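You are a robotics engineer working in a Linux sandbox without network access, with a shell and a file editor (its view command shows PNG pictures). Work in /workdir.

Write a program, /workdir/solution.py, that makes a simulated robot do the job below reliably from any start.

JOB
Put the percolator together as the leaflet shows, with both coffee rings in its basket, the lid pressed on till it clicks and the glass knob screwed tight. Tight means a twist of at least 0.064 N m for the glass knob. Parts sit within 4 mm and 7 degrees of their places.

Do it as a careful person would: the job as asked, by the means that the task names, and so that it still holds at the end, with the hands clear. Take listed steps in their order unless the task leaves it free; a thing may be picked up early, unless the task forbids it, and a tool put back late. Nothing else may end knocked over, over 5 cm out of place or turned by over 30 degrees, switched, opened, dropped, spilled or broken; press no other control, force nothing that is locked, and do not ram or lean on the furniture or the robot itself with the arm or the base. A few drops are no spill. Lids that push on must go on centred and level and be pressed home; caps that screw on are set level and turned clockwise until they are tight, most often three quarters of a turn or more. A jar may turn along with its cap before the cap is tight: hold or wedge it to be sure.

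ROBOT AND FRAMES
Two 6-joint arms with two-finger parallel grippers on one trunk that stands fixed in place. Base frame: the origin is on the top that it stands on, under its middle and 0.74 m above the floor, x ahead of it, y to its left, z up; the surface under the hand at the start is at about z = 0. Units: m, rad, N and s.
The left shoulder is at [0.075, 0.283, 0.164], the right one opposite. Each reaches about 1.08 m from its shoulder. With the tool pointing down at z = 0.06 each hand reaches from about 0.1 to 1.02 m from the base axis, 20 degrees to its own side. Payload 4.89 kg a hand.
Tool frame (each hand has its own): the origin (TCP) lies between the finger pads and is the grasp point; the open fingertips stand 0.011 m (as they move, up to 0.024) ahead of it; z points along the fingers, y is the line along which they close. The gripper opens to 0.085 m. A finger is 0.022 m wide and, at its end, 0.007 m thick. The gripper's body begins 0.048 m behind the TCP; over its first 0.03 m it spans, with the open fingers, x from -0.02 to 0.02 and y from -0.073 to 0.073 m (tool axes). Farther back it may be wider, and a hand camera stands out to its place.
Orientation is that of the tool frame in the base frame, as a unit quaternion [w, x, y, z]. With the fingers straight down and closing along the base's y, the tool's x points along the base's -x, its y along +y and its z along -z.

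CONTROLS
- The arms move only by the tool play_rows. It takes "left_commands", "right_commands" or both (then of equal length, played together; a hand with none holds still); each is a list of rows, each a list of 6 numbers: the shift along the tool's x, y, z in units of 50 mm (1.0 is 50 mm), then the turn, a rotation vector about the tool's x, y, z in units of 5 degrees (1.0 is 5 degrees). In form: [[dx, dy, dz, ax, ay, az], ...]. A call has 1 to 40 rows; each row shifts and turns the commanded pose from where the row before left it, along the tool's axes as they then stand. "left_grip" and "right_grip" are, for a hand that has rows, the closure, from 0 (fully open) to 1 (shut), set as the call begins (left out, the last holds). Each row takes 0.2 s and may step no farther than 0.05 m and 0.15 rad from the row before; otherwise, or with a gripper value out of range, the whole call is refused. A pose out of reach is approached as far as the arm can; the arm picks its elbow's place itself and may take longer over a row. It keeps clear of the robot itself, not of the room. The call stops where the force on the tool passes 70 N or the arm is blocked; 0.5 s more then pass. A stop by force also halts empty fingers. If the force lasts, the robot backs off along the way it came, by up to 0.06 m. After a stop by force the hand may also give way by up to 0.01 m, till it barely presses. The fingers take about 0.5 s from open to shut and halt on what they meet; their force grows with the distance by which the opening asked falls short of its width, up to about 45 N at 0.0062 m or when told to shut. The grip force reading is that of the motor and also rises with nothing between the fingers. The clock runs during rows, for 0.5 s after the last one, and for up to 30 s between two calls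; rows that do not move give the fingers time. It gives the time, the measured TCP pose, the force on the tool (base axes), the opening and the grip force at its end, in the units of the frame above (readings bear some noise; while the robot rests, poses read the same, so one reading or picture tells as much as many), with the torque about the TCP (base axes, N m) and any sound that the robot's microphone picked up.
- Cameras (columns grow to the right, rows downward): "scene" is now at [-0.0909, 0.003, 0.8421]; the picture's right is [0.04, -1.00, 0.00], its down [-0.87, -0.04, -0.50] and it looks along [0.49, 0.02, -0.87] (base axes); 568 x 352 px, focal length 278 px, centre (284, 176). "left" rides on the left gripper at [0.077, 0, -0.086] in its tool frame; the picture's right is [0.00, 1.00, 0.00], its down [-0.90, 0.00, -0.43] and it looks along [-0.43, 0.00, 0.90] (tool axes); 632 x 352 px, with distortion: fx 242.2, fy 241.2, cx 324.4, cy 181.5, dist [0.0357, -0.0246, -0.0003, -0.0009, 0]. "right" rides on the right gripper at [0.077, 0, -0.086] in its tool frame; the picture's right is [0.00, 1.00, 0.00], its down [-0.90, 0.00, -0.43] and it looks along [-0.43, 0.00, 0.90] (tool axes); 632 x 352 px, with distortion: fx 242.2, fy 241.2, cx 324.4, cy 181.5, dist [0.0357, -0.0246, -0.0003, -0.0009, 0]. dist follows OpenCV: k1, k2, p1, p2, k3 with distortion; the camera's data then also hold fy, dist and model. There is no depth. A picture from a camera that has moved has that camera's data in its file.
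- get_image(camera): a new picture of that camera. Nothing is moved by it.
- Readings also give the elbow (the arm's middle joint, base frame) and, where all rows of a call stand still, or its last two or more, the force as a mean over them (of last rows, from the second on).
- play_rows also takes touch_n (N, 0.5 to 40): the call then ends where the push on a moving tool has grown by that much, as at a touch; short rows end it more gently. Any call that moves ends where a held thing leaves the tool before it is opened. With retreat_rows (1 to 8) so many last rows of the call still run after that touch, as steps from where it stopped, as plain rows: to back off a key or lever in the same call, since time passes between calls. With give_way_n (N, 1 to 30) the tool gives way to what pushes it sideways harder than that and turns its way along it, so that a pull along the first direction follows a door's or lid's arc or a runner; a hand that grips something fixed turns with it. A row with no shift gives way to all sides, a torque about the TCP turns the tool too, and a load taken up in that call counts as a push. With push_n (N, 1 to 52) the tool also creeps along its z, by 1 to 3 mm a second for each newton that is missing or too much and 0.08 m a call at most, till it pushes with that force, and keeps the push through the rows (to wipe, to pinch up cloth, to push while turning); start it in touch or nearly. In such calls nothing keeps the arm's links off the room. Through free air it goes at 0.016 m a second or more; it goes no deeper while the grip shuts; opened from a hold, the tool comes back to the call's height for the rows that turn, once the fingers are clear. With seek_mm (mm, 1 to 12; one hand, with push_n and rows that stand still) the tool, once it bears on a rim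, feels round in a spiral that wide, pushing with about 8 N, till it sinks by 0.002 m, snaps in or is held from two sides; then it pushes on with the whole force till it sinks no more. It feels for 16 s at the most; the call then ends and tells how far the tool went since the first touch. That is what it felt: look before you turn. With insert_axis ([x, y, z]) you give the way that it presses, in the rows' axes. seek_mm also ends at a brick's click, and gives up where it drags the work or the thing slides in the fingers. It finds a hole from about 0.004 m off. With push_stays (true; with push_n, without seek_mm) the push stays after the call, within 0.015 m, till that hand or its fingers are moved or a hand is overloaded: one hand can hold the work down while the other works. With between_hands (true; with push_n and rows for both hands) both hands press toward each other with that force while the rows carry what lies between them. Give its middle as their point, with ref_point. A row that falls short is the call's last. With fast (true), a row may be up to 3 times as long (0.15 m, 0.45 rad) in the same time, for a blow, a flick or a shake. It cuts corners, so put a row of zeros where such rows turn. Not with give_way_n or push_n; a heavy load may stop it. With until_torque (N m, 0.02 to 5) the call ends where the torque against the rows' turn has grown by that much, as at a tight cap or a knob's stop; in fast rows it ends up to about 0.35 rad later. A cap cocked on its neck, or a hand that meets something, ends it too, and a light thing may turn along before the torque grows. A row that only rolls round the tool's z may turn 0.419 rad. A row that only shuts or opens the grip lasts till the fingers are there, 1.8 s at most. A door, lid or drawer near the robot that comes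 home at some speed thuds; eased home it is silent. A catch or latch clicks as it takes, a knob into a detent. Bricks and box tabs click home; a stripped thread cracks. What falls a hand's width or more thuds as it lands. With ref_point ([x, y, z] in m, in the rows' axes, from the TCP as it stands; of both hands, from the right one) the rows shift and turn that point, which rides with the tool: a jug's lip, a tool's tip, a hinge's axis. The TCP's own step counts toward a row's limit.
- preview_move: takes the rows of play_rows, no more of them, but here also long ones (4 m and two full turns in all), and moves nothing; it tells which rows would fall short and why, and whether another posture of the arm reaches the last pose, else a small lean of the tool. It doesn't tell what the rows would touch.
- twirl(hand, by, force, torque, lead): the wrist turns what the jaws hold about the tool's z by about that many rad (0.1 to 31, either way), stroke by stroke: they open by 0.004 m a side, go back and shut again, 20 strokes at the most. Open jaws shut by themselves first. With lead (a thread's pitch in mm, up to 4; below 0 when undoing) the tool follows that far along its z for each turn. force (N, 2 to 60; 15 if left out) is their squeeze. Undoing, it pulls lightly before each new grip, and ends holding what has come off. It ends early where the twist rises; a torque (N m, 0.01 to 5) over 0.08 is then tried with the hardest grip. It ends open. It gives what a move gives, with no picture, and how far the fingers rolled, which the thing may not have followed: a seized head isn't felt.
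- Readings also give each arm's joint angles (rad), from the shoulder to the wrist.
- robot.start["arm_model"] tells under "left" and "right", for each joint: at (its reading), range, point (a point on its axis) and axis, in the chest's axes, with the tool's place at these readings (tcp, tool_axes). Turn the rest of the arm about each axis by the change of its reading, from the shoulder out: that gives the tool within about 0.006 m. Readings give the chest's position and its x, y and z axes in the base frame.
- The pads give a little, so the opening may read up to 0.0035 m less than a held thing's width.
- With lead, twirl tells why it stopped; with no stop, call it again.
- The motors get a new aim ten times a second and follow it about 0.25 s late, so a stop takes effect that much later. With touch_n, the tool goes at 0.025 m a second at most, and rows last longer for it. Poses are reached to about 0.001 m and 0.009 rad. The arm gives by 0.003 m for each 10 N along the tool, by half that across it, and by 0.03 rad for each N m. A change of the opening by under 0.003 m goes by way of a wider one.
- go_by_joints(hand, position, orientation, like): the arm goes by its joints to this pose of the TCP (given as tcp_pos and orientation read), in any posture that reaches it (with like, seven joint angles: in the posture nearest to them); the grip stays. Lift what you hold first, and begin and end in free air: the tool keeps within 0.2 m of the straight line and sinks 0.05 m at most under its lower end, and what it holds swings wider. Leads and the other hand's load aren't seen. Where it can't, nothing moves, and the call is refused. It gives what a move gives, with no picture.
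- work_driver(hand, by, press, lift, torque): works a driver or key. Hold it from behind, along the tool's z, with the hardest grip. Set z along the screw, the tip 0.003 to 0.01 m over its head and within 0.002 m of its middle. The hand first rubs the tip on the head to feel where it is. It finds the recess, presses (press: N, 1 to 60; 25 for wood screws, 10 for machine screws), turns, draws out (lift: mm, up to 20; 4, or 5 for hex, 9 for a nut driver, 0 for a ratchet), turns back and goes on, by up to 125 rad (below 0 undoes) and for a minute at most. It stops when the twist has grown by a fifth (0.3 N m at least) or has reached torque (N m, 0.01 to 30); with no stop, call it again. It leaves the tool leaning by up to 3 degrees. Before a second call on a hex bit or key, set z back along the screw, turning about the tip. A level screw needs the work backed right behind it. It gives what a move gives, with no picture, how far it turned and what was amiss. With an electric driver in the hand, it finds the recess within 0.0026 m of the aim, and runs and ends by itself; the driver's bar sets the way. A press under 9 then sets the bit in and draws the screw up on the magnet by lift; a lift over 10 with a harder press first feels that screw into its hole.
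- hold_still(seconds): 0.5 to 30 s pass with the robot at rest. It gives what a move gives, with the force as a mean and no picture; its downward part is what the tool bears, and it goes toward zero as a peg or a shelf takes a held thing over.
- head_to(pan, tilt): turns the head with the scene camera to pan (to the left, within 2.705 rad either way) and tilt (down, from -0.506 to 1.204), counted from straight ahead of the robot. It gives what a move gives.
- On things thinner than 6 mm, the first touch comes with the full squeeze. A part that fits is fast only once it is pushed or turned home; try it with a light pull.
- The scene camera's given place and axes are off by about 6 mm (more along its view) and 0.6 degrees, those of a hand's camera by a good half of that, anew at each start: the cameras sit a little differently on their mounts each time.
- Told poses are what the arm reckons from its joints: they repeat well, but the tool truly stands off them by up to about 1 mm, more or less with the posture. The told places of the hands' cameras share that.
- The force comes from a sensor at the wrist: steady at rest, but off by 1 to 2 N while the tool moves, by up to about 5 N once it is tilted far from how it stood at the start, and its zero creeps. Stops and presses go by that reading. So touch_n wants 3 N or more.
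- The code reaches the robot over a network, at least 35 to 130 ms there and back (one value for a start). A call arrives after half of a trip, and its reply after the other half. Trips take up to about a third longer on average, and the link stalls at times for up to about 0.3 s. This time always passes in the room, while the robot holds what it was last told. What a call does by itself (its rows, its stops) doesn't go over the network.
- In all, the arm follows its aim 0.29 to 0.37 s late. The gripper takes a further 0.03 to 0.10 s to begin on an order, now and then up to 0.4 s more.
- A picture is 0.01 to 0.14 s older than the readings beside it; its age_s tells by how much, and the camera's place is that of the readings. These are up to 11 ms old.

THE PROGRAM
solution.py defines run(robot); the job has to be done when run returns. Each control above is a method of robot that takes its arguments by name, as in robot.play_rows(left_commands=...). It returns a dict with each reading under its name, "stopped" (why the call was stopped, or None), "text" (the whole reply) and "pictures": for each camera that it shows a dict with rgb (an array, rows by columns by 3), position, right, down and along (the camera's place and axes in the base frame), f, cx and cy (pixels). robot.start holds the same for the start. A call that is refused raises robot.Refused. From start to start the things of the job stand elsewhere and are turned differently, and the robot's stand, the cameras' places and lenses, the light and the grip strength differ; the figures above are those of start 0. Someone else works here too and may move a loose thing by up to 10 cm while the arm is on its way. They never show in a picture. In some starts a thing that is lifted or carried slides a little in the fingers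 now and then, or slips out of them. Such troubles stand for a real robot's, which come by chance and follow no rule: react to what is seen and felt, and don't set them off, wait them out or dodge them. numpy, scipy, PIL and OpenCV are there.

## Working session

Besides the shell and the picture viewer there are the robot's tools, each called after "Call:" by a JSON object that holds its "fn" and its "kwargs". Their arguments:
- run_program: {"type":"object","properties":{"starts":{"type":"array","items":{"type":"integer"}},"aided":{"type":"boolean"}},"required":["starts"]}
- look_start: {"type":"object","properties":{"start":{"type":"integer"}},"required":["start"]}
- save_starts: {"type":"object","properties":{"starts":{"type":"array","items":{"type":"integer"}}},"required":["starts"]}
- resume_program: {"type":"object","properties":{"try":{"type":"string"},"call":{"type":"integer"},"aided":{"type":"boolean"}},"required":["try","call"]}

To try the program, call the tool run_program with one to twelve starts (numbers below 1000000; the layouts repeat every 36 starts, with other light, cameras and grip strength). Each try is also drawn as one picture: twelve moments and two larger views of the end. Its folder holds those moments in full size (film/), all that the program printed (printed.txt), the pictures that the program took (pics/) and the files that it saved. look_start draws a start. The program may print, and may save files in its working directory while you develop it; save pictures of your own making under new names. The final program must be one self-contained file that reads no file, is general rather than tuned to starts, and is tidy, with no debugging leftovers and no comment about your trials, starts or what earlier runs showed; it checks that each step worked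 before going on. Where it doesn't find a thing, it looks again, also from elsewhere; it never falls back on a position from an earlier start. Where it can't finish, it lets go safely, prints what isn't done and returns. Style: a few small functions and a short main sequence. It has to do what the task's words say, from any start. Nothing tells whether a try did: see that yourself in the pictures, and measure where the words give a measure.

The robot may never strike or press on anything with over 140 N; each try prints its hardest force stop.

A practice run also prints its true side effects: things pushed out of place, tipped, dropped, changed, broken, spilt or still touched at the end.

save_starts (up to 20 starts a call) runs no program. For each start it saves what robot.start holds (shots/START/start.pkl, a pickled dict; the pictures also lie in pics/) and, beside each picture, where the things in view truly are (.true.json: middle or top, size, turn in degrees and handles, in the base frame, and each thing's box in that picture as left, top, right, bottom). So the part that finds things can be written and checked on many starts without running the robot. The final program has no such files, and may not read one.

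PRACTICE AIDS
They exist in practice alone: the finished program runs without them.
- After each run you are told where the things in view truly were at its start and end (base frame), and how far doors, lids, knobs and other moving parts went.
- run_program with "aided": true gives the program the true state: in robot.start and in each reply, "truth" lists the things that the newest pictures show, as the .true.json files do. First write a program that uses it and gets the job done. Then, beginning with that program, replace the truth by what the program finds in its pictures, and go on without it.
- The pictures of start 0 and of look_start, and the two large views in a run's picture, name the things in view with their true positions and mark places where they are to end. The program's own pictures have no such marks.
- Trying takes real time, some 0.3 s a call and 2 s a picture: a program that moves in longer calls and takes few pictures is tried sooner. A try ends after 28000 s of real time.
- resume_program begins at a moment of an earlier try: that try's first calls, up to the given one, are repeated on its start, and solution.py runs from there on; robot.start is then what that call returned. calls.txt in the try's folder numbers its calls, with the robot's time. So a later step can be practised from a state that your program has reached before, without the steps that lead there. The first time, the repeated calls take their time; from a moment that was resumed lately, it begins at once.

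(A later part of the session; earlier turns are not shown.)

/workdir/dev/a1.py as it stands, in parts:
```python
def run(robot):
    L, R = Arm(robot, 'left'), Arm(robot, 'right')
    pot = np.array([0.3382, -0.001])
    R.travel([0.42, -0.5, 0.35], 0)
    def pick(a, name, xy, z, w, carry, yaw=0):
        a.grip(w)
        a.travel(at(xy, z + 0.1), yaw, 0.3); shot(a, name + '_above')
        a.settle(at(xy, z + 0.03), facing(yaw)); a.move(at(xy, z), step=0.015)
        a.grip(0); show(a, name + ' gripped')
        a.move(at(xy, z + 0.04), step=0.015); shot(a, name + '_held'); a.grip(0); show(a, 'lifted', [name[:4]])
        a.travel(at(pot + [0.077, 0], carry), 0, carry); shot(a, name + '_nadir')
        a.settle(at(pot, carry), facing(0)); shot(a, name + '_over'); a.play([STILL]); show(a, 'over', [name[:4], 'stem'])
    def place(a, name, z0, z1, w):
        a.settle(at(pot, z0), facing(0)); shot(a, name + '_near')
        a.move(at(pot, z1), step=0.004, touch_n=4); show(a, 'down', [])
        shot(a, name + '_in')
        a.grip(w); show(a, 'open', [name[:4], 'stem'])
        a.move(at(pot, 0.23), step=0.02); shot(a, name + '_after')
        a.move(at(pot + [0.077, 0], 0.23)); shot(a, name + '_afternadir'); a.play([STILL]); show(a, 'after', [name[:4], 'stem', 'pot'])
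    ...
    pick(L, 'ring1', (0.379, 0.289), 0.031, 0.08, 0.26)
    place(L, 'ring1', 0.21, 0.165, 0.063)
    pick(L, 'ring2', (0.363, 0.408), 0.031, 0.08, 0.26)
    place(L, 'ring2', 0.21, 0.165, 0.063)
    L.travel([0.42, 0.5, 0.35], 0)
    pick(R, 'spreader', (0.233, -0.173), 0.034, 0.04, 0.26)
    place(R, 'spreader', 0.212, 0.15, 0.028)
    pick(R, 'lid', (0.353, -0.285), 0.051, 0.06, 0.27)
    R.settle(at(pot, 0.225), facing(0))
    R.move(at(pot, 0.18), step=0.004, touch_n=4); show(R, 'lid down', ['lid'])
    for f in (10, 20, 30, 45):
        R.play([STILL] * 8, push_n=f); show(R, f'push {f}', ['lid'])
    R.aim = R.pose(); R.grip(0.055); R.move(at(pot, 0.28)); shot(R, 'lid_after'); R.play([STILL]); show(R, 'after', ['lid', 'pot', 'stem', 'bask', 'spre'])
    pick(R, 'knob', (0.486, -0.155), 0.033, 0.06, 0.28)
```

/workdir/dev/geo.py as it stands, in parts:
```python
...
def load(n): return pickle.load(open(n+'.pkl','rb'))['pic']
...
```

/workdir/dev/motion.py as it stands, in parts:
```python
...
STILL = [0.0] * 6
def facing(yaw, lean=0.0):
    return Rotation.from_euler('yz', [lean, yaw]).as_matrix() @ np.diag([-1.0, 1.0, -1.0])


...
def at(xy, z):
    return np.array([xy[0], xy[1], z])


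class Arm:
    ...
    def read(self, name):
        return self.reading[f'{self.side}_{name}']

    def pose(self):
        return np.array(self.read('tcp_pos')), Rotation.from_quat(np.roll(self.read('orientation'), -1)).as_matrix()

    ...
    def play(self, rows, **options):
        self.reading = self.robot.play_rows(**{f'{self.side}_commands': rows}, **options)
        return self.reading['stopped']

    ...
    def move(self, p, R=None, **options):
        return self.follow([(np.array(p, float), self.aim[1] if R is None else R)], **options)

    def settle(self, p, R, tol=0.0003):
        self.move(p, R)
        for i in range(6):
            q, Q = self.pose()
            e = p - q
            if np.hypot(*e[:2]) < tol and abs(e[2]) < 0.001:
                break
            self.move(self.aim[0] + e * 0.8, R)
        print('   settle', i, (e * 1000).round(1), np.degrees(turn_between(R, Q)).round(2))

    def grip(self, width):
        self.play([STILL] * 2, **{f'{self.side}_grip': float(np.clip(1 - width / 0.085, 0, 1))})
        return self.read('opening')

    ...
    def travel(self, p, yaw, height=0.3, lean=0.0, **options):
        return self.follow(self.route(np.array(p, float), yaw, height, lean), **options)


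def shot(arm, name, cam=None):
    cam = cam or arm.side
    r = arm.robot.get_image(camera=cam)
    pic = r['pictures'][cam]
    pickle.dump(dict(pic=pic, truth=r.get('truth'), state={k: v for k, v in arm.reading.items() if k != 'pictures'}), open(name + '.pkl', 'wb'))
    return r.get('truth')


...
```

```bash
cd /workdir
cat > dev/a3.py <<'E'
def run(robot):
    R = Arm(robot, 'right')
    pot = np.array([0.3385, -0.001])
    R.travel(at(pot, 0.25), 3.6, 0.25)
    R.settle(at(pot, 0.232), facing(3.6))
    R.move(at(pot, 0.20), step=0.004, touch_n=4)
    def log(tag):
        T={t['name'].split()[-1]:t for t in R.reading['truth']}
        ex=[l for l in R.reading['text'].split('\n') if 'heard' in l]
        print(tag,R.reading['t'],(R.pose()[0]*1000).round(1),R.read('ft_force'),R.read('wrist_torque')[2],R.read('joint angles')[6],'knob',T['knob']['yaw'],T['knob']['foot_top_z'][0],'lid',T['lid']['yaw'],T['lid']['foot_top_z'][0],'pot',T['pot']['yaw'],(R.reading['stopped'] or '')[:70],ex or '')
    log('touch')
    R.play([STILL]*4,push_n=12); log('push')
    def turn(a,n=1,**k):
        return R.play([[0,0,0,0,0,np.degrees(a)/5]]*n+[STILL]*2,push_n=12,**k)
    for i in range(4):
        turn(0.2,7,until_torque=0.1); log(round(1.4*(i+1),1))
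    R.aim=R.pose(); R.grip(0.045); log('open'); R.aim=R.pose(); R.travel(R.aim[0],3.6,0.2); R.grip(0); log('regrip')
    R.play([STILL]*4,push_n=12); log('push')
    for i in range(6):
        s=turn(0.1,8,until_torque=0.1); log(round(5.6+0.8*(i+1),1))
        if s: break
    for i in range(5):
        turn(0.03,1); log('more')
    R.aim=R.pose(); R.grip(0.045); log('open')
E
cat dev/motion.py dev/a3.py > solution.py
```

```text
(no output)
```

Call:
{"fn": "resume_program", "kwargs": {"try": "runs/009_start0", "call": 275, "aided": true}}

```text
start 0: the program ran to its end; ended at 395 s after 20 calls; force stops 0; side effects: none; picture: runs/012_start0/film.png
truly, at the start (base frame, m): percolator pot middle [0.324, 0.0, 0.08], turned 176.0 degrees; pump stem middle [0.236, 0.218, 0.084], turned -51.0 degrees; coffee basket middle [0.526, 0.391, 0.027], turned 126.0 degrees; coffee filter ring middle [0.379, 0.289, 0.011], turned -6.0 degrees; coffee filter ring middle [0.363, 0.408, 0.011], turned 131.0 degrees; spreader plate middle [0.233, -0.173, 0.011], turned 100.0 degrees; percolator lid middle [0.353, -0.285, 0.019], turned -84.0 degrees; glass knob middle [0.486, -0.155, 0.016], turned -150.0 degrees; percolator leaflet middle [0.65, 0.0, 0.133], turned -84.0 degrees
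truly, at the end (base frame, m): percolator pot middle [0.324, 0.0, 0.08], turned 174.0 degrees; spreader plate middle [0.34, -0.001, 0.147], turned 97.0 degrees; percolator lid middle [0.339, -0.001, 0.171], turned -89.0 degrees; glass knob middle [0.339, -0.001, 0.201], turned 87.0 degrees; percolator leaflet middle [0.65, 0.0, 0.133], turned -84.0 degrees
   settle 0 [-0.2  0.2 -0.1] [-0.22 -0.05  0.25]
touch 358.6 [338.9  -0.8 219.9] [0.4, 0.2, 1.2] 0.03 -2.882 knob 56.0 0.188 lid -83.0 0.152 pot 176.0 stopped in row 5 (right hand): the force on the tool changed by as muc 
push 360.0 [338.9  -0.9 219.8] [-1.1, 2.1, 9.7] 0.02 -2.883 knob 56.0 0.188 lid -83.0 0.152 pot 176.0  
1.4 362.5 [338.8  -1.1 219.4] [-1.4, -0.6, 12.9] 0.04 -1.484 knob -25.0 0.187 lid -83.0 0.152 pot 176.0  
2.8 365.1 [338.1  -1.  218.5] [-1.3, -0.4, 10.3] 0.03 -0.082 knob -105.0 0.186 lid -83.0 0.152 pot 176.0  
4.2 367.5 [338.4  -0.6 218. ] [-1.5, 2.7, 11.9] 0.03 1.316 knob 175.0 0.186 lid -83.0 0.152 pot 176.0  
5.6 370.1 [338.7  -0.7 217.1] [-0.6, 2.8, 12.3] 0.02 2.714 knob 95.0 0.185 lid -83.0 0.152 pot 176.0  
open 372.2 [338.6  -0.6 217.1] [0.5, 1.0, 0.1] 0.02 2.716 knob 95.0 0.185 lid -83.0 0.152 pot 176.0  
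regrip 384.1 [338.5  -1.3 213.7] [-2.3, 0.3, 4.2] -0.02 -2.88 knob 95.0 0.185 lid -83.0 0.152 pot 176.0  
push 385.6 [338.5  -1.2 213.6] [-1.5, -0.4, 10.1] -0.01 -2.878 knob 95.0 0.185 lid -83.0 0.152 pot 176.0  
6.4 386.5 [338.5  -1.1 213.7] [0.4, 1.0, 0.7] -0.1 -2.873 knob 95.0 0.185 lid -83.0 0.152 pot 176.0 stopped in row 2 (right hand): the torque grew by the amount asked; th 
more 387.8 [338.5  -1.1 213.6] [-1.4, -0.8, 12.3] 0.15 -2.85 knob 94.0 0.185 lid -84.0 0.152 pot 176.0  
more 389.1 [338.5  -1.  213.6] [-1.3, -0.7, 12.1] 0.21 -2.82 knob 92.0 0.185 lid -84.0 0.152 pot 176.0  
more 390.4 [338.3  -0.7 213.6] [-1.3, 0.0, 12.3] 0.19 -2.789 knob 90.0 0.185 lid -86.0 0.152 pot 176.0  
more 391.7 [338.5  -0.7 213.6] [-0.4, -1.3, 12.2] 0.2 -2.759 knob 89.0 0.185 lid -87.0 0.152 pot 175.0  
more 393.0 [338.8  -0.8 213.6] [-1.0, 2.5, 12.3] 0.16 -2.728 knob 87.0 0.185 lid -89.0 0.152 pot 174.0  
open 394.7 [338.8  -0.8 213.6] [0.5, 0.9, 0.4] 0.01 -2.726 knob 87.0 0.185 lid -89.0 0.152 pot 174.0
```

```bash
cd /workdir
python3 - <<'E'
s=open('/workdir/dev/a1.py').read()
s=s.replace("""    def place(a, name, z0, z1, w):
""","""    def probe(a, name, z0, z1, offs):
        for o in offs:
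            p = pot + np.array(o) / 1000
            a.settle(at(p, z0), facing(0)); a.move(at(p, z1), step=0.004, touch_n=4)
            T = {t['name'].split()[-1]: t for t in a.reading['truth']}
            k = name.replace('spreader', 'plate').strip('12')
            print('PROBE', name, o, ((a.pose()[0] - at(pot, 0)) * 1000).round(1), 'stop' if a.reading['stopped'] else 'free', [(T[n]['centre'], T[n]['tilt']) for n in (k, 'stem') if n in T])
            a.move(at(a.aim[0], z0), step=0.01)
    def place(a, name, z0, z1, w):
        if name == 'stem': probe(a, name, z0, z1, [(1.5, 0), (0, 2.5), (0, -4), (5.5, 0)])
        elif name != 'ring2': probe(a, name, z0, z1 + 0.005, [(0, 1), (1.5, 0), (0, -2), (-2.5, 0), (0, 3), (4, 0)])
""").replace("    R.settle(at(pot, 0.225), facing(0))\n","    probe(R, 'lid', 0.225, 0.19, [(0, 1), (1.5, 0), (0, -2.5), (-3.5, 0)])\n    R.settle(at(pot, 0.225), facing(0))\n").replace("0.033, 0.06, 0.28)","0.038, 0.06, 0.28)\n    probe(R, 'knob', 0.24, 0.21, [(0, 0), (0, 1), (1.5, 0), (0, -2), (-3, 0), (0, 4)])").replace("(10, 20, 30, 45)","(10, 20)").replace("[0.3382, -0.001]","[0.3388, -0.0008]")
import re
s=re.sub(r"shot\((a|R), [^)]*\)","None",s)
s=s.replace("a.settle(at(pot, carry), facing(0)); None","a.settle(at(pot, carry), facing(0)); shot(a, 'x')")
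open('/workdir/dev/a4.py','w').write(s)
m=open('/workdir/dev/motion.py').read().replace("        print('   settle'","        0 and print('   settle'")
open('/workdir/solution.py','w').write(m+s+"    print('\\n'*900)\n")
E
```

```text
(no output)
```

Call:
{"fn": "run_program", "kwargs": {"starts": [0], "aided": true}}

```text
start 0: the program ran to its end; ended at 763 s after 529 calls; force stops 0; side effects: perk knob is still touched; picture: runs/013_start0/film.png
truly, at the start (base frame, m): percolator pot middle [0.324, 0.0, 0.08], turned 176.0 degrees; pump stem middle [0.236, 0.218, 0.084], turned -51.0 degrees; coffee basket middle [0.526, 0.391, 0.027], turned 126.0 degrees; coffee filter ring middle [0.379, 0.289, 0.011], turned -6.0 degrees; coffee filter ring middle [0.363, 0.408, 0.011], turned 131.0 degrees; spreader plate middle [0.233, -0.173, 0.011], turned 100.0 degrees; percolator lid middle [0.353, -0.285, 0.019], turned -84.0 degrees; glass knob middle [0.486, -0.155, 0.016], turned -150.0 degrees; percolator leaflet middle [0.65, 0.0, 0.133], turned -84.0 degrees
truly, at the end (base frame, m): percolator pot middle [0.322, -0.003, 0.08], turned 177.0 degrees; pump stem middle [0.337, -0.005, 0.088], turned -45.0 degrees; coffee basket middle [0.337, -0.006, 0.115], turned 133.0 degrees; coffee filter ring middle [0.337, -0.007, 0.103], turned -2.0 degrees; coffee filter ring middle [0.337, -0.006, 0.125], turned 125.0 degrees; spreader plate middle [0.337, -0.006, 0.147], turned 99.0 degrees; percolator lid middle [0.337, -0.004, 0.171], turned -82.0 degrees; glass knob middle [0.339, 0.003, 0.218], turned -150.0 degrees; percolator leaflet middle [0.65, 0.0, 0.133], turned -84.0 degrees
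id [0.34, 0.0, 0.172] [0.153, 0.191] 0 -83.0
push 20 684.3 [338.2  -0.4 203.5] [-3.7, 2.0, 19.2] 0.0398 44.4  ['heard: snap']
       percolator lid [0.339, 0.0, 0.171] [0.152, 0.19] 0 -83.0
after 688.2 [340.1  -1.  272.1] [-0.1, 0.4, -0.3] 0.0558 0.0  
       percolator pot [0.325, 0.0, 0.08] [0.0, 0.16] 0 177.0
       pump stem [0.34, -0.001, 0.088] [0.004, 0.172] 0 -46.0
       coffee basket [0.339, -0.001, 0.115] [0.088, 0.142] 0 133.0
       spreader plate [0.34, -0.001, 0.147] [0.136, 0.158] 0 99.0
       percolator lid [0.339, 0.0, 0.171] [0.152, 0.19] 0 -83.0
knob gripped 703.4 [ 486.8 -155.3   38.7] [0.2, 0.5, 0.0] 0.032 44.8  
lifted 706.0 [ 486.5 -155.3   78.3] [-0.1, 0.7, -0.7] 0.032 44.5  
       glass knob [0.486, -0.155, 0.056] [0.039, 0.072] 0 -150.0
over 711.8 [338.9  -0.7 280.2] [0.4, 1.2, -0.2] 0.032 44.7  
       pump stem [0.34, -0.001, 0.088] [0.004, 0.172] 0 -46.0
       glass knob [0.338, -0.001, 0.258] [0.241, 0.274] 0 -150.0
PROBE knob (0, 0) [ 1.000e-01 -1.000e-01  2.264e+02] stop [([0.338, -0.001, 0.204], 0), ([0.339, -0.002, 0.088], 0)]
PROBE knob (0, 1) [-1.00e-01  5.00e-01  2.26e+02] stop [([0.338, 0.0, 0.204], 0), ([0.339, -0.001, 0.088], 0)]
PROBE knob (1.5, 0) [  2.1  -0.4 228.7] stop [([0.34, -0.001, 0.206], 0), ([0.337, -0.005, 0.088], 0)]
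PROBE knob (0, -2) [ -0.8  -2.2 226.4] stop [([0.337, -0.003, 0.204], 0), ([0.337, -0.005, 0.088], 0)]
PROBE knob (-3, 0) [ -3.2   0.6 228.7] stop [([0.335, 0.0, 0.206], 0), ([0.337, -0.005, 0.088], 0)]
PROBE knob (0, 4) [  0.4   3.6 228.6] stop [([0.339, 0.003, 0.206], 1), ([0.337, -0.005, 0.088], 0)]
```

```bash
cd /workdir; grep PROBE runs/013_start0/printed.txt | cut -c7-170 | sed 's/0\.\([0-9]\)/.\1/g'
```

```text
stem (1.5, 0) [  1.3  -.4 163.6] stop [([.34, -.001, .088], 0), ([.34, -.001, .088], 0)]
stem (0, 2.5) [  .2   1.9 163.9] stop [([.339, .001, .088], 0), ([.339, .001, .088], 0)]
stem (0, -4) [ -.7  -3.3 165.6] stop [([.339, -.003, .09], 1), ([.339, -.003, .09], 1)]
stem (5.5, 0) [  6.1  -.2 169.7] stop [([.345, -.001, .094], 1), ([.345, -.001, .094], 1)]
spring (0, 1) [ -.3   .4 149.8] free [([.34, .0, .127], 0), ([.339, .0, .088], 0)]
spring (1.5, 0) [  1.2  -.5 149.1] free [([.341, -.001, .126], 0), ([.34, -.001, .088], 0)]
spring (0, -2) [ -.4  -2.8 149.6] free [([.339, -.003, .127], 0), ([.339, -.002, .088], 0)]
spring (-2.5, 0) [ -2.3  -.6 149.7] free [([.337, -.001, .127], 0), ([.339, -.002, .088], 0)]
spring (0, 3) [  .6   2.7 204.7] stop [([.341, .002, .182], 0), ([.338, -.002, .088], 0)]
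spring (4, 0) [  4.4  -.7 204.7] stop [([.344, -.001, .182], 0), ([.338, -.002, .088], 0)]
basket (0, 1) [  .5   .2 148.2] stop [([.341, -.001, .115], 0), ([.34, -.001, .088], 0)]
basket (1.5, 0) [  1.7  -.4 148.6] stop [([.342, -.001, .116], 1), ([.341, -.001, .089], 1)]
basket (0, -2) [  0.   -2.2 148.2] stop [([.341, -.003, .115], 1), ([.34, -.002, .088], 1)]
basket (-2.5, 0) [ -1.9  -.2 148. ] stop [([.339, -.001, .115], 1), ([.339, -.001, .088], 0)]
basket (0, 3) [  .7   2.3 231.7] stop [([.341, .002, .199], 1), ([.338, -.001, .088], 0)]
basket (4, 0) [  3.9  -.7 231.9] stop [([.345, -.001, .199], 1), ([.338, -.001, .088], 0)]
ring1 (0, 1) [  0.    1.4 169.4] free [([.363, .408, .011], 0), ([.339, -.001, .088], 0)]
ring1 (1.5, 0) [  1.4   .3 169. ] free [([.363, .408, .011], 0), ([.339, -.001, .088], 0)]
ring1 (0, -2) [ -.8  -2.1 169.6] free [([.363, .408, .011], 0), ([.339, -.001, .088], 0)]
ring1 (-2.5, 0) [ -3.6  -.6 17.8] free [([.363, .408, .011], 0), ([.339, -.001, .088], 0)]
ring1 (0, 3) [ -2.    2.6 170. ] free [([.363, .408, .011], 0), ([.339, -.001, .088], 0)]
ring1 (4, 0) [ 2.100e+00 -1.000e-01  1.689e+02] free [([.363, .408, .011], 0), ([.339, -.001, .088], 0)]
spreader (0, 1) [ -.2   .6 169.6] stop [([.339, .0, .147], 0), ([.338, .0, .088], 0)]
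spreader (1.5, 0) [1.200e+00 1.000e-01 1.696e+02] stop [([.34, .0, .147], 0), ([.339, .0, .088], 0)]
spreader (0, -2) [  0.   -1.9 169.4] stop [([.339, -.002, .147], 0), ([.339, -.002, .088], 0)]
spreader (-2.5, 0) [ -1.7  -.6 169.5] stop [([.337, -.001, .147], 0), ([.338, -.002, .088], 0)]
spreader (0, 3) [1.000e-01 3.700e+00 1.994e+02] stop [([.339, .003, .177], 0), ([.338, -.002, .088], 0)]
spreader (4, 0) [  4.6   .4 199.3] stop [([.344, .0, .177], 0), ([.338, -.001, .088], 0)]
lid (0, 1) [  0.    1.2 205.1] stop [([.34, .001, .172], 0), ([.34, .0, .088], 0)]
lid (1.5, 0) [  1.5  -.4 21.9] stop [([.342, -.001, .178], 2), ([.34, -.001, .088], 0)]
lid (0, -2.5) [ 1.000e-01 -2.500e+00  2.118e+02] stop [([.34, -.003, .179], 0), ([.34, -.001, .088], 0)]
lid (-3.5, 0) [-3.40e+00 -1.00e-01  2.11e+02] stop [([.336, -.001, .178], 4), ([.339, -.001, .088], 0)]
knob (0, 0) [ 1.000e-01 -1.000e-01  2.264e+02] stop [([.338, -.001, .204], 0), ([.339, -.002, .088], 0)]
knob (0, 1) [-1.00e-01  5.00e-01  2.26e+02] stop [([.338, .0, .204], 0), ([.339, -.001, .088], 0)]
knob (1.5, 0) [  2.1  -.4 228.7] stop [([.34, -.001, .206], 0), ([.337, -.005, .088], 0)]
knob (0, -2) [ -.8  -2.2 226.4] stop [([.337, -.003, .204], 0), ([.337, -.005, .088], 0)]
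knob (-3, 0) [ -3.2   .6 228.7] stop [([.335, .0, .206], 0), ([.337, -.005, .088], 0)]
knob (0, 4) [  .4   3.6 228.6] stop [([.339, .003, .206], 1), ([.337, -.005, .088], 0)]
```

```bash
cd /workdir; df -h . | tail -1; du -sh runs
python3 - <<'E'
import json,numpy as np
res=[];rp=[];rr=[]
for s in range(36):
    T={}
    for c in ('scene','left','right'):
        for t in json.load(open(f'shots/{s}/pics/000_{c}.true.json'))['things']:
            T[(t['name'],tuple(t['centre']))]=t
    T=list(T.values())
    lf=[t for t in T if t['name']=='percolator leaflet'][0]; pot=[t for t in T if t['name']=='percolator pot'][0]
    a=np.radians(pot['yaw']); ax=np.array(pot['centre'][:2])-0.0145*np.array([np.cos(a),np.sin(a)])
    a=np.radians(lf['yaw']); e1=np.array([np.cos(a),np.sin(a)]); e2=np.array([-e1[1],e1[0]])
    P=[t for t in T if t['name'].split()[-1] in('stem','spring','basket','ring','plate','lid','knob')]
    for t in P:
        d=np.array(t['centre'][:2])-lf['centre'][:2]; u=abs(d@e1)-0.21; v=abs(d@e2)-0.0965
        res.append((round(float(np.hypot(max(u,0),max(v,0))),3),s,t['name'].split()[-1],round(float(u),3),round(float(v),3)))
        rp.append((round(float(np.hypot(*(t['centre'][:2]-ax))),3),s,t['name'].split()[-1]))
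        for o in P:
            if o is not t: rr.append((round(float(np.hypot(*(np.array(t['centre'][:2])-o['centre'][:2])))-o['size'][0]/2,3),s,t['name'].split()[-1],o['name'].split()[-1]))
print(sorted(res)[:10]); print(sorted(rp)[:10]); print(sorted(rr)[:10])
E
```

```text
/dev/vda        252G  1.6G   80G   2% /
142M	runs
[(0.043, 21, 'knob', -0.062, 0.043), (0.057, 32, 'knob', -0.043, 0.057), (0.061, 6, 'ring', -0.107, 0.061), (0.062, 18, 'ring', -0.047, 0.062), (0.066, 11, 'spring', -0.001, 0.066), (0.07, 22, 'ring', -0.123, 0.07), (0.074, 35, 'ring', 0.073, 0.014), (0.083, 0, 'knob', -0.073, 0.083), (0.083, 34, 'ring', 0.035, 0.075), (0.084, 26, 'basket', -0.02, 0.084)]
[(0.139, 2, 'knob'), (0.143, 4, 'spring'), (0.143, 21, 'spring'), (0.144, 10, 'knob'), (0.147, 6, 'spring'), (0.156, 19, 'knob'), (0.161, 2, 'stem'), (0.162, 10, 'stem'), (0.162, 35, 'ring'), (0.163, 19, 'ring')]
[(0.039, 24, 'spring', 'ring'), (0.047, 2, 'spring', 'ring'), (0.047, 30, 'spring', 'stem'), (0.049, 6, 'spring', 'lid'), (0.049, 16, 'spring', 'ring'), (0.053, 27, 'spring', 'ring'), (0.054, 8, 'spring', 'stem'), (0.058, 4, 'spring', 'basket'), (0.061, 3, 'knob', 'plate'), (0.061, 32, 'spring', 'ring')]
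```

```bash
cd /workdir; cat > dev/p_head.py <<'E'
"""Puts the percolator together: stem, spring, basket, two coffee rings, spreader, lid, knob."""
from dataclasses import dataclass

import cv2
import numpy as np
from scipy import ndimage
from scipy.optimize import least_squares
from scipy.spatial.transform import Rotation


@dataclass(frozen=True)
class Part:
    """Sizes of a part in m. Heights count from the part's foot, mouth, release and seat from the table."""
    name: str
    radius: float
    height: float
    grasp: float = 0.0     # height of the TCP when it holds the part
    width: float = 0.0     # what the fingers close on
    gap: float = 0.0       # opening of the fingers on the way to it
    mouth: float = 0.0     # where its foot first meets the work
    release: float = 0.0   # where its foot is when the fingers let go
    seat: float = 0.0      # where its foot ends up


POT = Part('pot', 0.0625, 0.160)
STEM = Part('stem', 0.040, 0.168, 0.160, 0.0066, 0.040, 0.162, 0.004, 0.004)
SPRING = Part('spring', 0.0068, 0.020, 0.033, 0.0137, 0.034, 0.172, 0.112, 0.068)
BASKET = Part('basket', 0.0395, 0.054, 0.060, 0.0133, 0.030, 0.172, 0.088, 0.088)
RING = Part('ring', 0.029, 0.022, 0.031, 0.0590, 0.076, 0.172, 0.134, 0.092)
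SPREADER = Part('spreader', 0.040, 0.022, 0.034, 0.0175, 0.038, 0.166, 0.136, 0.136)
LID = Part('lid', 0.0515, 0.038, 0.051, 0.0398, 0.060, 0.162, 0.153, 0.152)
KNOB = Part('knob', 0.016, 0.033, 0.0385, 0.0320, 0.056, 0.190, 0.1877, 0.183)
LEAFLET_ORDER = (STEM, SPRING, BASKET, RING, RING, SPREADER, LID, KNOB)

UP = np.array([0.0, 0.0, 1.0])
STILL = [0.0] * 6
FULL_OPENING = 0.085
CAMERA_AT = np.array([0.077, 0.0, -0.086])
CRUISE = 0.30
UPRIGHT_REACH = 0.255


class Trouble(Exception):
    """A step that could not be done."""


def at(xy, z):
    return np.array([xy[0], xy[1], z])


def heading(angle):
    return np.array([np.cos(angle), np.sin(angle)])


def distance(a, b):
    return float(np.hypot(a[0] - b[0], a[1] - b[1]))


def facing(yaw, lean=0.0):
    """Tool axes for fingers down and the camera behind them; lean swings the wrist forward."""
    return Rotation.from_euler('yz', [lean, yaw]).as_matrix() @ np.diag([-1.0, 1.0, -1.0])


def turn_between(a, b):
    return Rotation.from_matrix(a.T @ b).as_rotvec()
E
cat > dev/p_motion.py <<'E'


# ---------------------------------------------------------------- moving

class Arm:
    """One arm, moved by poses (position, axes) in the base frame."""

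    def __init__(self, robot, side):
        self.robot, self.side, self.reading = robot, side, robot.start
        self.sign = 1 if side == 'left' else -1
        self.base = np.array(robot.start['arm_model'][side]['point'][0][:2])
        self.aim = self.pose()

    def read(self, name):
        return self.reading[f'{self.side}_{name}']

    def pose(self):
        return np.array(self.read('tcp_pos')), Rotation.from_quat(np.roll(self.read('orientation'), -1)).as_matrix()

    def polar(self, xy):
        d = np.array(xy[:2]) - self.base
        return np.arctan2(d[1], d[0]), np.hypot(*d)

    def middle_yaw(self, xy):
        """The yaw at which the wrist is in the middle of its range over that place."""
        angle, r = self.polar(xy)
        return angle + self.sign * np.arcsin(0.133 / max(r, UPRIGHT_REACH))

    def yaw(self):
        joints, y = self.read('joint angles'), self.aim[1][:, 1]
        rough = self.sign * (joints[6] - joints[0])
        return rough + (np.arctan2(-y[0], y[1]) - rough + np.pi) % (2 * np.pi) - np.pi

    def rows(self, poses, step, turn_step=0.14):
        rows, (p, axes) = [], self.aim
        for q, goal in poses:
            turn = turn_between(axes, goal)
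            n = int(max(np.linalg.norm(q - p) / step, np.linalg.norm(turn) / turn_step)) + 1
            for i in range(n):
                now = axes @ Rotation.from_rotvec(turn * i / n).as_matrix()
                rows.append([*(now.T @ (q - p) / n / 0.05), *(np.degrees(turn / n) / 5)])
            p, axes = q, goal
        return np.array(rows).tolist()

    def play(self, rows, **options):
        self.reading = self.robot.play_rows(**{f'{self.side}_commands': rows}, **options)
        return self.reading['stopped']

    def reaches(self, poses):
        reply = self.robot.preview_move(**{f'{self.side}_commands': self.rows(poses, 0.5, 1.5)})
        return 'fall short' not in reply['text']

    def follow(self, poses, step=0.04, **options):
        """Goes through the poses; tells whether it arrived."""
        rows = self.rows(poses, step) + [STILL]
        stopped = any(self.play(rows[i:i + 40], **options) for i in range(0, len(rows), 40))
        (p, axes), (goal, goal_axes) = self.pose(), poses[-1]
        aligned = np.linalg.norm(turn_between(axes, goal_axes)) < 0.025
        arrived = not stopped and aligned and np.linalg.norm(p - goal) < 0.004
        self.aim = (goal if arrived else p, goal_axes if aligned else axes)
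        return arrived

    def move(self, p, axes=None, **options):
        return self.follow([(np.array(p, float), self.aim[1] if axes is None else axes)], **options)

    def feel(self, p):
        """Moves slowly; tells whether it met something before p."""
        return not self.move(p, step=0.005, touch_n=4)

    def line_up(self, p, axes):
        """Comes to p along the fingers in short steps, correcting what the joints leave off."""
        for back in (0.009, 0.006, 0.003, 0.0):
            goal = p - back * axes[:, 2]
            self.move(goal, axes)
            q, now = self.pose()
            if back:
                self.aim = (goal + 0.7 * (q - goal), axes @ Rotation.from_rotvec(0.4 * turn_between(axes, now)).as_matrix())

    def grip(self, opening):
        self.play([STILL], **{f'{self.side}_grip': float(np.clip(1 - opening / FULL_OPENING, 0, 1))})
        return self.read('opening')

    def holds(self, part):
        return abs(self.read('opening') - part.width) < 0.004 and self.read('grasp_force') > 5

    def route(self, p, yaw, lean=0.0, height=CRUISE):
        """Up, round the arm's own base and clear of the trunk, then down to p."""
        start, axes = self.aim
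        first = np.array([*self.polar(start), max(start[2], height), self.yaw(), 0.0])
        last = np.array([*self.polar(p), max(p[2], height), yaw, lean])
        first[1], last[1] = max(first[1], UPRIGHT_REACH), max(last[1], UPRIGHT_REACH)
        poses = [(at(self.base + first[1] * heading(first[0]), first[2]), axes)]
        for t in np.linspace(0, 1, 7)[1:]:
            angle, r, z, *turn = first + t * (last - first)
            xy = self.base + r * heading(angle)
            xy *= max(1.0, min(0.16, np.hypot(*p[:2])) / np.hypot(*xy))
            poses.append((at(xy, z), facing(*turn)))
        return poses + [(np.array(p, float), facing(yaw, lean))]

    def travel(self, p, yaw, lean=0.0, height=CRUISE):
        return self.follow(self.route(p, yaw, lean, height))

    def park(self):
        spot = at(self.base + 0.42 * heading(self.sign * 0.25), 0.36)
        if np.linalg.norm(self.aim[0] - spot) > 0.01:
            self.travel(spot, self.middle_yaw(spot), height=0.36)


def tool_spheres(opening):
    """Balls (x, y, z, radius in the tool frame) that cover the hand and its camera."""
    half = opening / 2
    side = [(0, half + 0.006, 0.012, 0.012), (0, half + 0.007, -0.008, 0.014),
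            (0, half / 2 + 0.028, -0.032, 0.02), (0, 0.055, -0.062, 0.022)]
    body = [(0, 0, -0.09, 0.045), (0, 0, -0.15, 0.045), (0, 0, -0.21, 0.06), (0.077, 0, -0.098, 0.034)]
    return np.array(side + [(x, -y, z, r) for x, y, z, r in side] + body)


def clearance(p, axes, opening, obstacles):
    """Least gap between the hand at that pose and upright cylinders (xy, radius, height)."""
    balls = tool_spheres(opening)
    centres = p + balls[:, :3] @ axes.T
    gaps = [np.hypot(np.maximum(np.hypot(*(centres[:, :2] - xy).T) - radius, 0),
                     np.maximum(centres[:, 2] - height, 0)) - balls[:, 3] for xy, radius, height in obstacles]
    return float(np.min(gaps)) if gaps else 1.0


def grasp_pose(part, xy, axes):
    """TCP position at which the fingertips are as deep on the part as in an upright grasp."""
    return at(xy, part.grasp - 0.022) - 0.022 * axes[:, 2]


def plan_grasp(arm, part, xy, obstacles):
    """Yaw and lean that the arm reaches, with room round the hand. Near its base the hand has to lean."""
    angle, r = arm.polar(xy)
    middle = arm.middle_yaw(xy)
    upright = [(middle + turn, 0.0) for turn in np.arange(-2.6, 2.7, 0.2) if r > UPRIGHT_REACH - 0.05]
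    leaning = [(angle + turn, lean) for turn in (0, -0.35, 0.35) for lean in (0.25, 0.42, 0.58, 0.72) if r < UPRIGHT_REACH]

    def cost(choice):
        yaw, lean = choice
        axes = facing(yaw, lean)
        room = clearance(grasp_pose(part, xy, axes), axes, part.gap, obstacles)
        toward_leaflet = np.interp(xy[0], [0.3, 0.42], [0.1, 1.0]) * abs(yaw)
        return 100 * max(0.025 - room, 0) + (3 + lean + abs(yaw - angle) if lean else toward_leaflet)

    for yaw, lean in sorted(upright, key=cost)[:4] + sorted(leaning, key=cost):
        axes = facing(yaw, lean)
        p = grasp_pose(part, xy, axes)
        if arm.reaches(arm.route(p - 0.09 * axes[:, 2], yaw, lean) + [(p - 0.006 * UP, axes)]):
            return yaw, lean
    return None
E
cat > dev/proxy.py <<'E'


# ---------------------------------------------------------------- DEV ONLY
import pickle as _pk, sys as _sys, builtins as _bi
_run = run
_LOG = open('log.txt', 'w')
_SHORT = lambda n: n.split()[-1].replace('plate', 'spreader')
def print(*a, **k):
    _bi.print(*a, **k, file=_LOG); _LOG.flush()
class _Proxy:
    def __init__(s, r):
        s._r, s.start, s.Refused, s.n, s.last, s.trace, s.tag = r, r.start, r.Refused, 0, r.start, [], ''
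    def __getattr__(s, name):
        def call(**k):
            f = _sys._getframe(1); stack = []
            while f and f.f_code.co_name != 'run':
                p = f.f_locals.get('part')
                stack.append(f.f_code.co_name + (f'[{p.name}]' if hasattr(p, 'name') else '')); f = f.f_back
            where = '>'.join(x for x in reversed(stack) if not x.startswith(('<', 'play', 'follow')))
            r = getattr(s._r, name)(**k); s.n += 1
            if name == 'get_image':
                pic = dict(r['pictures'][k['camera']]); pic['rgb'] = cv2.imencode('.png', pic['rgb'])[1]
                _pk.dump(dict(pic=pic, truth=r.get('truth'), where=where, tag=s.tag, side=k['camera'], state={a: b for a, b in s.last.items() if a != 'pictures'}), open(f'p{s.n:04d}.pkl', 'wb'))
                print(f'  #{s.n} picture {where} {s.tag}')
            elif name != 'preview_move':
                s.last = r
                side = 'left' if 'left_commands' in k or k.get('hand') == 'left' else 'right'
                heard = [l for l in r['text'].split('\n') if l.startswith('heard')]
                s.trace.append(dict(n=s.n, where=where, side=side, r={a: b for a, b in r.items() if a not in ('pictures', 'text')}, heard=heard))
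                if heard or r['stopped']:
                    print(f"  #{s.n} t={r['t']} {where} {r[side + '_tcp_pos']} w={r[side + '_opening']} {heard or ''} {(r['stopped'] or '')[:95]}")
            return r
        return call
def run(robot):
    p = _Proxy(robot)
    try:
        _run(p)
    finally:
        _pk.dump(p.trace, open('trace.pkl', 'wb'))
E
cat > dev/collect.py <<'E'


SURVEY = ((0.1, 0.40, -1.6), (-0.45, 0.42, -1.6), (-1.0, 0.33, -1.2), (-0.75, 0.55, 0.0), (-0.2, 0.42, 2.6))

class World:
    def __init__(s, robot):
        s.robot = robot; s.T = {}; s.L, s.R = Arm(robot, 'left'), Arm(robot, 'right'); s.note(robot.start['truth'])
    def note(s, truth):
        rings = [t for t in truth if 'ring' in t['name'].split()]
        for t in truth:
            n = _SHORT(t['name'])
            if n == 'ring':
                old = [k for k in ('ring', 'ring2') if k in s.T]
                near = [k for k in old if distance(s.T[k]['centre'], t['centre']) < 0.03]
                n = near[0] if near else ('ring' if 'ring' not in s.T else 'ring2' if 'ring2' not in s.T else min(old, key=lambda k: distance(s.T[k]['centre'], t['centre'])))
            s.T[n] = t
    def look(s, arm, tag):
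        s.robot.tag = tag
        t = s.robot.get_image(camera=arm.side)['truth']; s.note(t); return t
    def pot(s):
        t = s.T['pot']; return np.array(t['centre'][:2]) - 0.0147 * heading(np.radians(t['yaw']))
    def obstacles(s, but):
        K = {p.name: p for p in LEAFLET_ORDER}
        return [(s.pot(), 0.09, 0.17)] + [(np.array(t['centre'][:2]), K[n.strip('2')].radius, K[n.strip('2')].height) for n, t in s.T.items() if n.strip('2') in K and n != but]

def survey(w, arm):
    for angle, r, turn in SURVEY:
        xy = arm.base + r * heading(arm.sign * angle)
        if not arm.travel(at(xy, 0.32), arm.sign * (angle + turn)): print('survey short', arm.side, angle)
        w.look(arm, 'survey')

def calib(w, arm):
    pot = w.pot(); m = arm.middle_yaw(pot)
    for turn, z, off in ((-1.57, 0.25, 0.077), (0, 0.33, 0.077), (0, 0.22, 0.077), (0, 0.25, 0.0), (1.57, 0.25, 0.077), (1.57, 0.25, 0.0)):
        arm.travel(at(pot + off * heading(m + turn), z), m + turn, height=0.22); w.look(arm, 'calib')

def take(w, part, key):
    for attempt in range(4):
        if key not in w.T: raise Trouble(key + ' unknown')
        t = w.T[key]; xy = np.array(t['centre'][:2])
        if t['tilt'] > 20: raise Trouble(f'{key} lies {t}')
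        arm, other = (w.L, w.R) if xy[1] > 0 else (w.R, w.L)
        other.park(); arm.grip(part.gap)
        plan = plan_grasp(arm, part, xy, w.obstacles(key))
        if plan is None: raise Trouble('no plan ' + key)
        yaw, lean = plan; axes = facing(yaw, lean); p = grasp_pose(part, xy, axes)
        print('take', key, xy, arm.side, 'yaw', round(yaw, 2), 'lean', lean, 'room', round(clearance(p, axes, part.gap, w.obstacles(key)), 3))
        arm.travel(p - 0.09 * axes[:, 2], yaw, lean); w.look(arm, 'far ' + key)
        if distance(w.T[key]['centre'], xy) > 0.004: print('MOVED far', key, xy, w.T[key]); continue
        arm.move(p - 0.04 * axes[:, 2]); w.look(arm, 'near ' + key)
        if distance(w.T[key]['centre'], xy) > 0.004: print('MOVED near', key, xy, w.T[key]); continue
        arm.line_up(p - 0.025 * axes[:, 2], axes)
        if arm.feel(p): print('touched early')
        arm.grip(0); w.note(arm.reading['truth'])
        if not arm.holds(part):
            print('MISSED', key, arm.read('opening'), w.T[key]); arm.grip(part.gap); arm.move(p - 0.09 * axes[:, 2]); w.look(arm, 'miss'); continue
        arm.move(p + 0.03 * UP, step=0.015); w.look(arm, 'held ' + key)
        if not lean: 
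            if arm.holds(part): return arm
            print('LOST on lift', key, w.T[key]); continue
        a0, r0 = arm.polar(xy)
        spots = [arm.base + r * heading(a0 + d) for r in (0.29, 0.33, 0.37) for d in np.arange(-0.9, 0.91, 0.15)]
        obs = w.obstacles(key) + [(np.zeros(2), 0.1, 1)]
        spot = max(spots, key=lambda s: min(0.05, min(distance(s, c) - r - part.radius for c, r, h in obs)) - 0.1 * distance(s, xy) - max(0, s[0] - 0.38) - max(0, 0.08 - s[0]) - max(0, abs(s[1]) - 0.5))
        axes2 = facing(yaw + arm.polar(spot)[0] - a0, lean); q = grasp_pose(part, spot, axes2)
        out = at(p[:2] + 0.06 * heading(a0), p[2] + 0.07)
        ok = arm.follow([(out, axes), (q + 0.07 * UP, axes2), (q + 0.012 * UP, axes2)], step=0.025)
        arm.feel(q - 0.01 * UP); arm.grip(part.gap); arm.move(arm.aim[0] - 0.09 * axes2[:, 2])
        old = w.T.pop(key); w.T[key] = dict(old, centre=[*spot, 0]); w.look(arm, 'fetched ' + key)
        print('fetched', ok, spot.round(3), w.T[key]['centre'], w.T[key]['tilt'])
    raise Trouble('take ' + key)

def put(w, arm, part, key):
    pot = w.pot(); yaw = arm.middle_yaw(pot) + (2.7 if part is KNOB else 0); axes = facing(yaw)
    top = part.grasp + max(part.mouth, 0.172) + 0.03
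    arm.travel(at(pot + 0.077 * heading(yaw), top), yaw, height=max(top, 0.27)); tr = w.look(arm, 'nadir ' + key)
    if distance(pot, w.pot()) > 0.004: print('POT MOVED', pot, w.pot())
    pot = w.pot()
    if not arm.holds(part):
        print('LOST on way', key, arm.read('opening'), w.T.get(key)); return False
    mine = [t for t in tr if _SHORT(t['name']) == part.name and t['centre'][2] > 0.17]
    off = np.array(mine[0]['centre']) - arm.pose()[0] + (part.grasp - part.height / 2) * UP if mine else np.zeros(3)
    print('in hand', key, (axes.T @ off * 1000).round(1), mine and mine[0]['tilt'])
    xy = pot - off[:2]
    arm.line_up(at(xy, part.grasp + part.mouth + 0.008 - off[2]), axes); w.look(arm, 'mouth ' + key)
    drop = part.release - part.seat > 0.01
    t = arm.feel(at(xy, part.grasp + part.release - off[2] - (0 if drop else 0.008)))
    e = arm.pose()[0] - at(xy, part.grasp + part.release - off[2])
    print('put', key, t, (e * 1000).round(1))
    if e[2] > 0.004: raise Trouble('stuck ' + key)
    if part is LID:
        arm.play([STILL] * 10, push_n=22)
    if part is KNOB:
        for stroke in range(2):
            arm.play([STILL] * 3, push_n=12)
            j0 = arm.read('joint angles')[6]
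            arm.play([[0, 0, 0, 0, 0, np.degrees(0.135 if stroke else 0.145) / 5]] * 37 + [STILL] * 2, push_n=12, until_torque=0.1)
            print('stroke', round(arm.read('joint angles')[6] - j0, 2), arm.read('tcp_pos'), arm.read('wrist_torque'))
            if stroke == 0:
                z = arm.pose()[0]; arm.grip(0.044); arm.aim = arm.pose(); arm.travel(z + 0.012 * UP, yaw, height=0); arm.line_up(z, axes); arm.grip(0)
        for i in range(3):
            arm.play([[0, 0, 0, 0, 0, np.degrees(0.03) / 5]] + [STILL] * 3, push_n=12); print('more', arm.read('wrist_torque'), [(_SHORT(t['name']), t['yaw'], t['foot_top_z'][0]) for t in arm.reading['truth'] if _SHORT(t['name']) in ('knob', 'lid', 'pot')])
    arm.grip(part.width + (0.005 if part is RING else 0.012))
    if part in (LID, KNOB): arm.aim = arm.pose()
    arm.move(at(xy, max(0.235, arm.aim[0][2] + 0.04)), step=0.02); tr = w.look(arm, 'after ' + key)
    print('after', [(_SHORT(t['name']), t['foot_top_z'][0], t['tilt']) for t in tr if distance(t['centre'], pot) < 0.03])
    return True

def run(robot):
    w = World(robot)
    try:
        w.R.park(); w.L.park()
        for arm in (w.R, w.L):
            survey(w, arm); calib(w, arm)
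            if arm is w.R: arm.park()
        second = False
        for part in LEAFLET_ORDER:
            key = part.name + ('2' if part is RING and second else ''); second = part is RING
            for i in range(3):
                arm = take(w, part, key)
                if put(w, arm, part, key): break
                w.T.pop(key); survey(w, arm); print('found again', w.T.get(key))
        print('DONE')
    except Trouble as e:
        print('TROUBLE', e)
E
cat dev/p_head.py dev/p_motion.py dev/collect.py dev/proxy.py > solution.py; python3 -c "import solution"; rm -f log.txt
```

```text
(no output)
```

Call:
{"fn": "run_program", "kwargs": {"starts": [1,23], "aided": true}}

```text
start 1: the program ran to its end; ended at 305 s after 193 calls; force stops 8, the hardest at 152 N; side effects: perk pot is still touched; picture: runs/014_start1/film.png
truly, at the start (base frame, m): percolator pot middle [0.309, 0.099, 0.08], turned 16.0 degrees; pump stem middle [0.355, 0.255, 0.084], turned 175.0 degrees; basket spring middle [0.254, 0.422, 0.01], turned 63.0 degrees; coffee basket middle [0.476, 0.256, 0.027], turned 22.0 degrees; coffee filter ring middle [0.432, 0.443, 0.011], turned 1.0 degrees; spreader plate middle [0.181, -0.293, 0.011], turned 67.0 degrees; percolator lid middle [0.368, -0.281, 0.019], turned 122.0 degrees; glass knob middle [0.252, -0.159, 0.016], turned -173.0 degrees; percolator leaflet middle [0.602, -0.041, 0.133], turned -84.0 degrees
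truly, at the end (base frame, m): percolator pot middle [0.312, 0.183, 0.08], turned 19.0 degrees; pump stem middle [0.298, 0.177, 0.088], turned 140.0 degrees; coffee basket middle [0.298, 0.176, 0.115], turned 2.0 degrees; coffee filter ring middle [0.16, 0.351, 0.011], turned 99.0 degrees; coffee filter ring middle [0.298, 0.179, 0.103], turned -13.0 degrees; spreader plate middle [0.181, -0.293, 0.011], turned 67.0 degrees; percolator lid middle [0.368, -0.281, 0.019], turned 122.0 degrees; glass knob middle [0.252, -0.159, 0.016], turned -173.0 degrees; percolator leaflet middle [0.602, -0.041, 0.133], turned -84.0 degrees

start 23: the program ran to its end; ended at 75 s after 61 calls; force stops 0; side effects: none; picture: runs/014_start23/film.png
truly, at the start (base frame, m): percolator pot middle [0.16, 0.089, 0.08], turned -3.0 degrees; pump stem middle [-0.004, 0.231, 0.085], turned 34.0 degrees; coffee basket middle [0.437, 0.38, 0.027], turned -142.0 degrees; coffee filter ring middle [0.229, 0.331, 0.011], turned 63.0 degrees; coffee filter ring middle [0.225, 0.438, 0.011], turned 109.0 degrees; spreader plate middle [0.296, -0.176, 0.011], turned -4.0 degrees; percolator lid middle [0.353, 0.005, 0.019], turned -103.0 degrees; percolator leaflet middle [0.59, 0.006, 0.133], turned -91.0 degrees
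truly, at the end (base frame, m): percolator pot middle [0.16, 0.089, 0.08], turned -3.0 degrees; pump stem middle [-0.004, 0.23, 0.084], turned 33.0 degrees; basket spring middle [0.252, 0.25, 0.01], turned -89.0 degrees; coffee basket middle [0.437, 0.38, 0.027], turned -142.0 degrees; coffee filter ring middle [0.229, 0.331, 0.011], turned 63.0 degrees; coffee filter ring middle [0.225, 0.438, 0.011], turned 109.0 degrees; spreader plate middle [0.296, -0.176, 0.011], turned -4.0 degrees; percolator lid middle [0.353, 0.005, 0.019], turned -103.0 degrees; glass knob middle [0.119, -0.287, 0.016], turned 108.0 degrees; percolator leaflet middle [0.59, 0.006, 0.133], turned -91.0 degrees
```

```bash
cd /workdir; for d in $(ls -d runs/* | tail -2); do echo $d; grep -v "picture\|feel>move .*force on the tool changed" $d/log.txt | cut -c1-190; done
```

```text
runs/014_start1
take stem [0.355 0.255] left yaw 0.09 lean 0.0 room 0.033
in hand stem [-1.3 -0.4 -0.6] 0
put stem True [-0.4 -0.7  0.3]
after [('pot', 0.0, 0), ('stem', 0.004, 0)]
take spring [0.254 0.422] left yaw 0.01 lean 0.25 room 0.067
fetched True [0.347 0.38 ] [0.348, 0.379, 0.01] 0
take spring [0.348 0.379] left yaw -0.07 lean 0.0 room 0.051
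in hand spring [ 0.   0.  -0.6] 0
put spring False [-0.1 -0.1 -0.4]
after [('pot', 0.0, 0), ('stem', 0.004, 0), ('spring', 0.068, 0)]
take basket [0.476 0.256] left yaw -0.07 lean 0.0 room 0.073
in hand basket [ 0.6  0.3 -0.6] 0
put basket True [ 0.3 -0.   0.7]
after [('pot', 0.0, 0), ('stem', 0.004, 0), ('basket', 0.088, 0)]
take ring [0.432 0.443] left yaw 0.03 lean 0.0 room 0.18
in hand ring [-0.3 -0.1 -0.8] 0
put ring False [ 0.2 -0.   0.2]
after [('pot', 0.0, 0), ('stem', 0.004, 0), ('basket', 0.088, 0), ('ring', 0.092, 0)]
take ring2 [0.295 0.095] left yaw -0.01 lean 0.0 room -0.045
  #169 t=269.9 take[ring]>travel [0.2951, 0.0941, 0.1675] w=0.0812  stopped in row 14 (left hand): the force on the tool passed its limit at 70 N (the readings are
  #171 t=271.9 take[ring]>move [0.2954, 0.091, 0.1691] w=0.0748  stopped in row 3 (left hand): the force on the tool passed its limit at 152 N (the readings are
  #173 t=273.1 take[ring]>line_up>move [0.2953, 0.0901, 0.1641] w=0.0767  stopped in row 3 (left hand): the force on the tool passed its limit at 74 N (the readings are 
  #174 t=275.3 take[ring]>line_up>move [0.2975, 0.0885, 0.1489] w=0.0784  stopped in row 3 (left hand): the force on the tool passed its limit at 70 N (the readings are 
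  #175 t=277.1 take[ring]>line_up>move [0.2977, 0.0894, 0.1463] w=0.0776  stopped in row 3 (left hand): the force on the tool passed its limit at 76 N (the readings are 
  #176 t=278.4 take[ring]>line_up>move [0.2977, 0.0889, 0.1444] w=0.0773  stopped in row 3 (left hand): the force on the tool passed its limit at 76 N (the readings are 
touched early
MISSED ring2 0.0736 {'name': 'coffee filter ring', 'centre': [0.298, 0.113, 0.105], 'size': [0.06, 0.057, 0.022], 'yaw': -23.0, 'tilt': 2, 'foot_top_z': [0.093, 0.117]}
take ring2 [0.298 0.115] left yaw 0.04 lean 0.0 room -0.045
  #184 t=294.1 take[ring]>travel [0.298, 0.1165, 0.1465] w=0.0776  stopped in row 16 (left hand): the force on the tool passed its limit at 70 N (the readings are
MOVED far ring2 [0.298 0.115] {'name': 'coffee filter ring', 'centre': [0.299, 0.144, 0.105], 'size': [0.06, 0.057, 0.022], 'yaw': -15.0, 'tilt': 3, 'foot_top_z': [0.092, 0.118]}
take ring2 [0.299 0.144] left yaw -0.08 lean 0.0 room -0.045
MOVED far ring2 [0.299 0.144] {'name': 'coffee filter ring', 'centre': [0.3, 0.17, 0.104], 'size': [0.06, 0.057, 0.022], 'yaw': -13.0, 'tilt': 3, 'foot_top_z': [0.092, 0.117]}
take ring2 [0.3  0.17] left yaw -0.01 lean 0.0 room -0.045
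  #192 t=304.8 take[ring]>travel [0.2974, 0.1706, 0.1633] w=0.0812  stopped in row 16 (left hand): the force on the tool passed its limit at 70 N (the readings are
MOVED far ring2 [0.3  0.17] {'name': 'coffee filter ring', 'centre': [0.298, 0.179, 0.103], 'size': [0.06, 0.057, 0.022], 'yaw': -13.0, 'tilt': 0, 'foot_top_z': [0.092, 0.114]}
TROUBLE take ring2
runs/014_start23
survey short left 0.1
survey short left -0.45
survey short left -1.0
TROUBLE no plan stem
```

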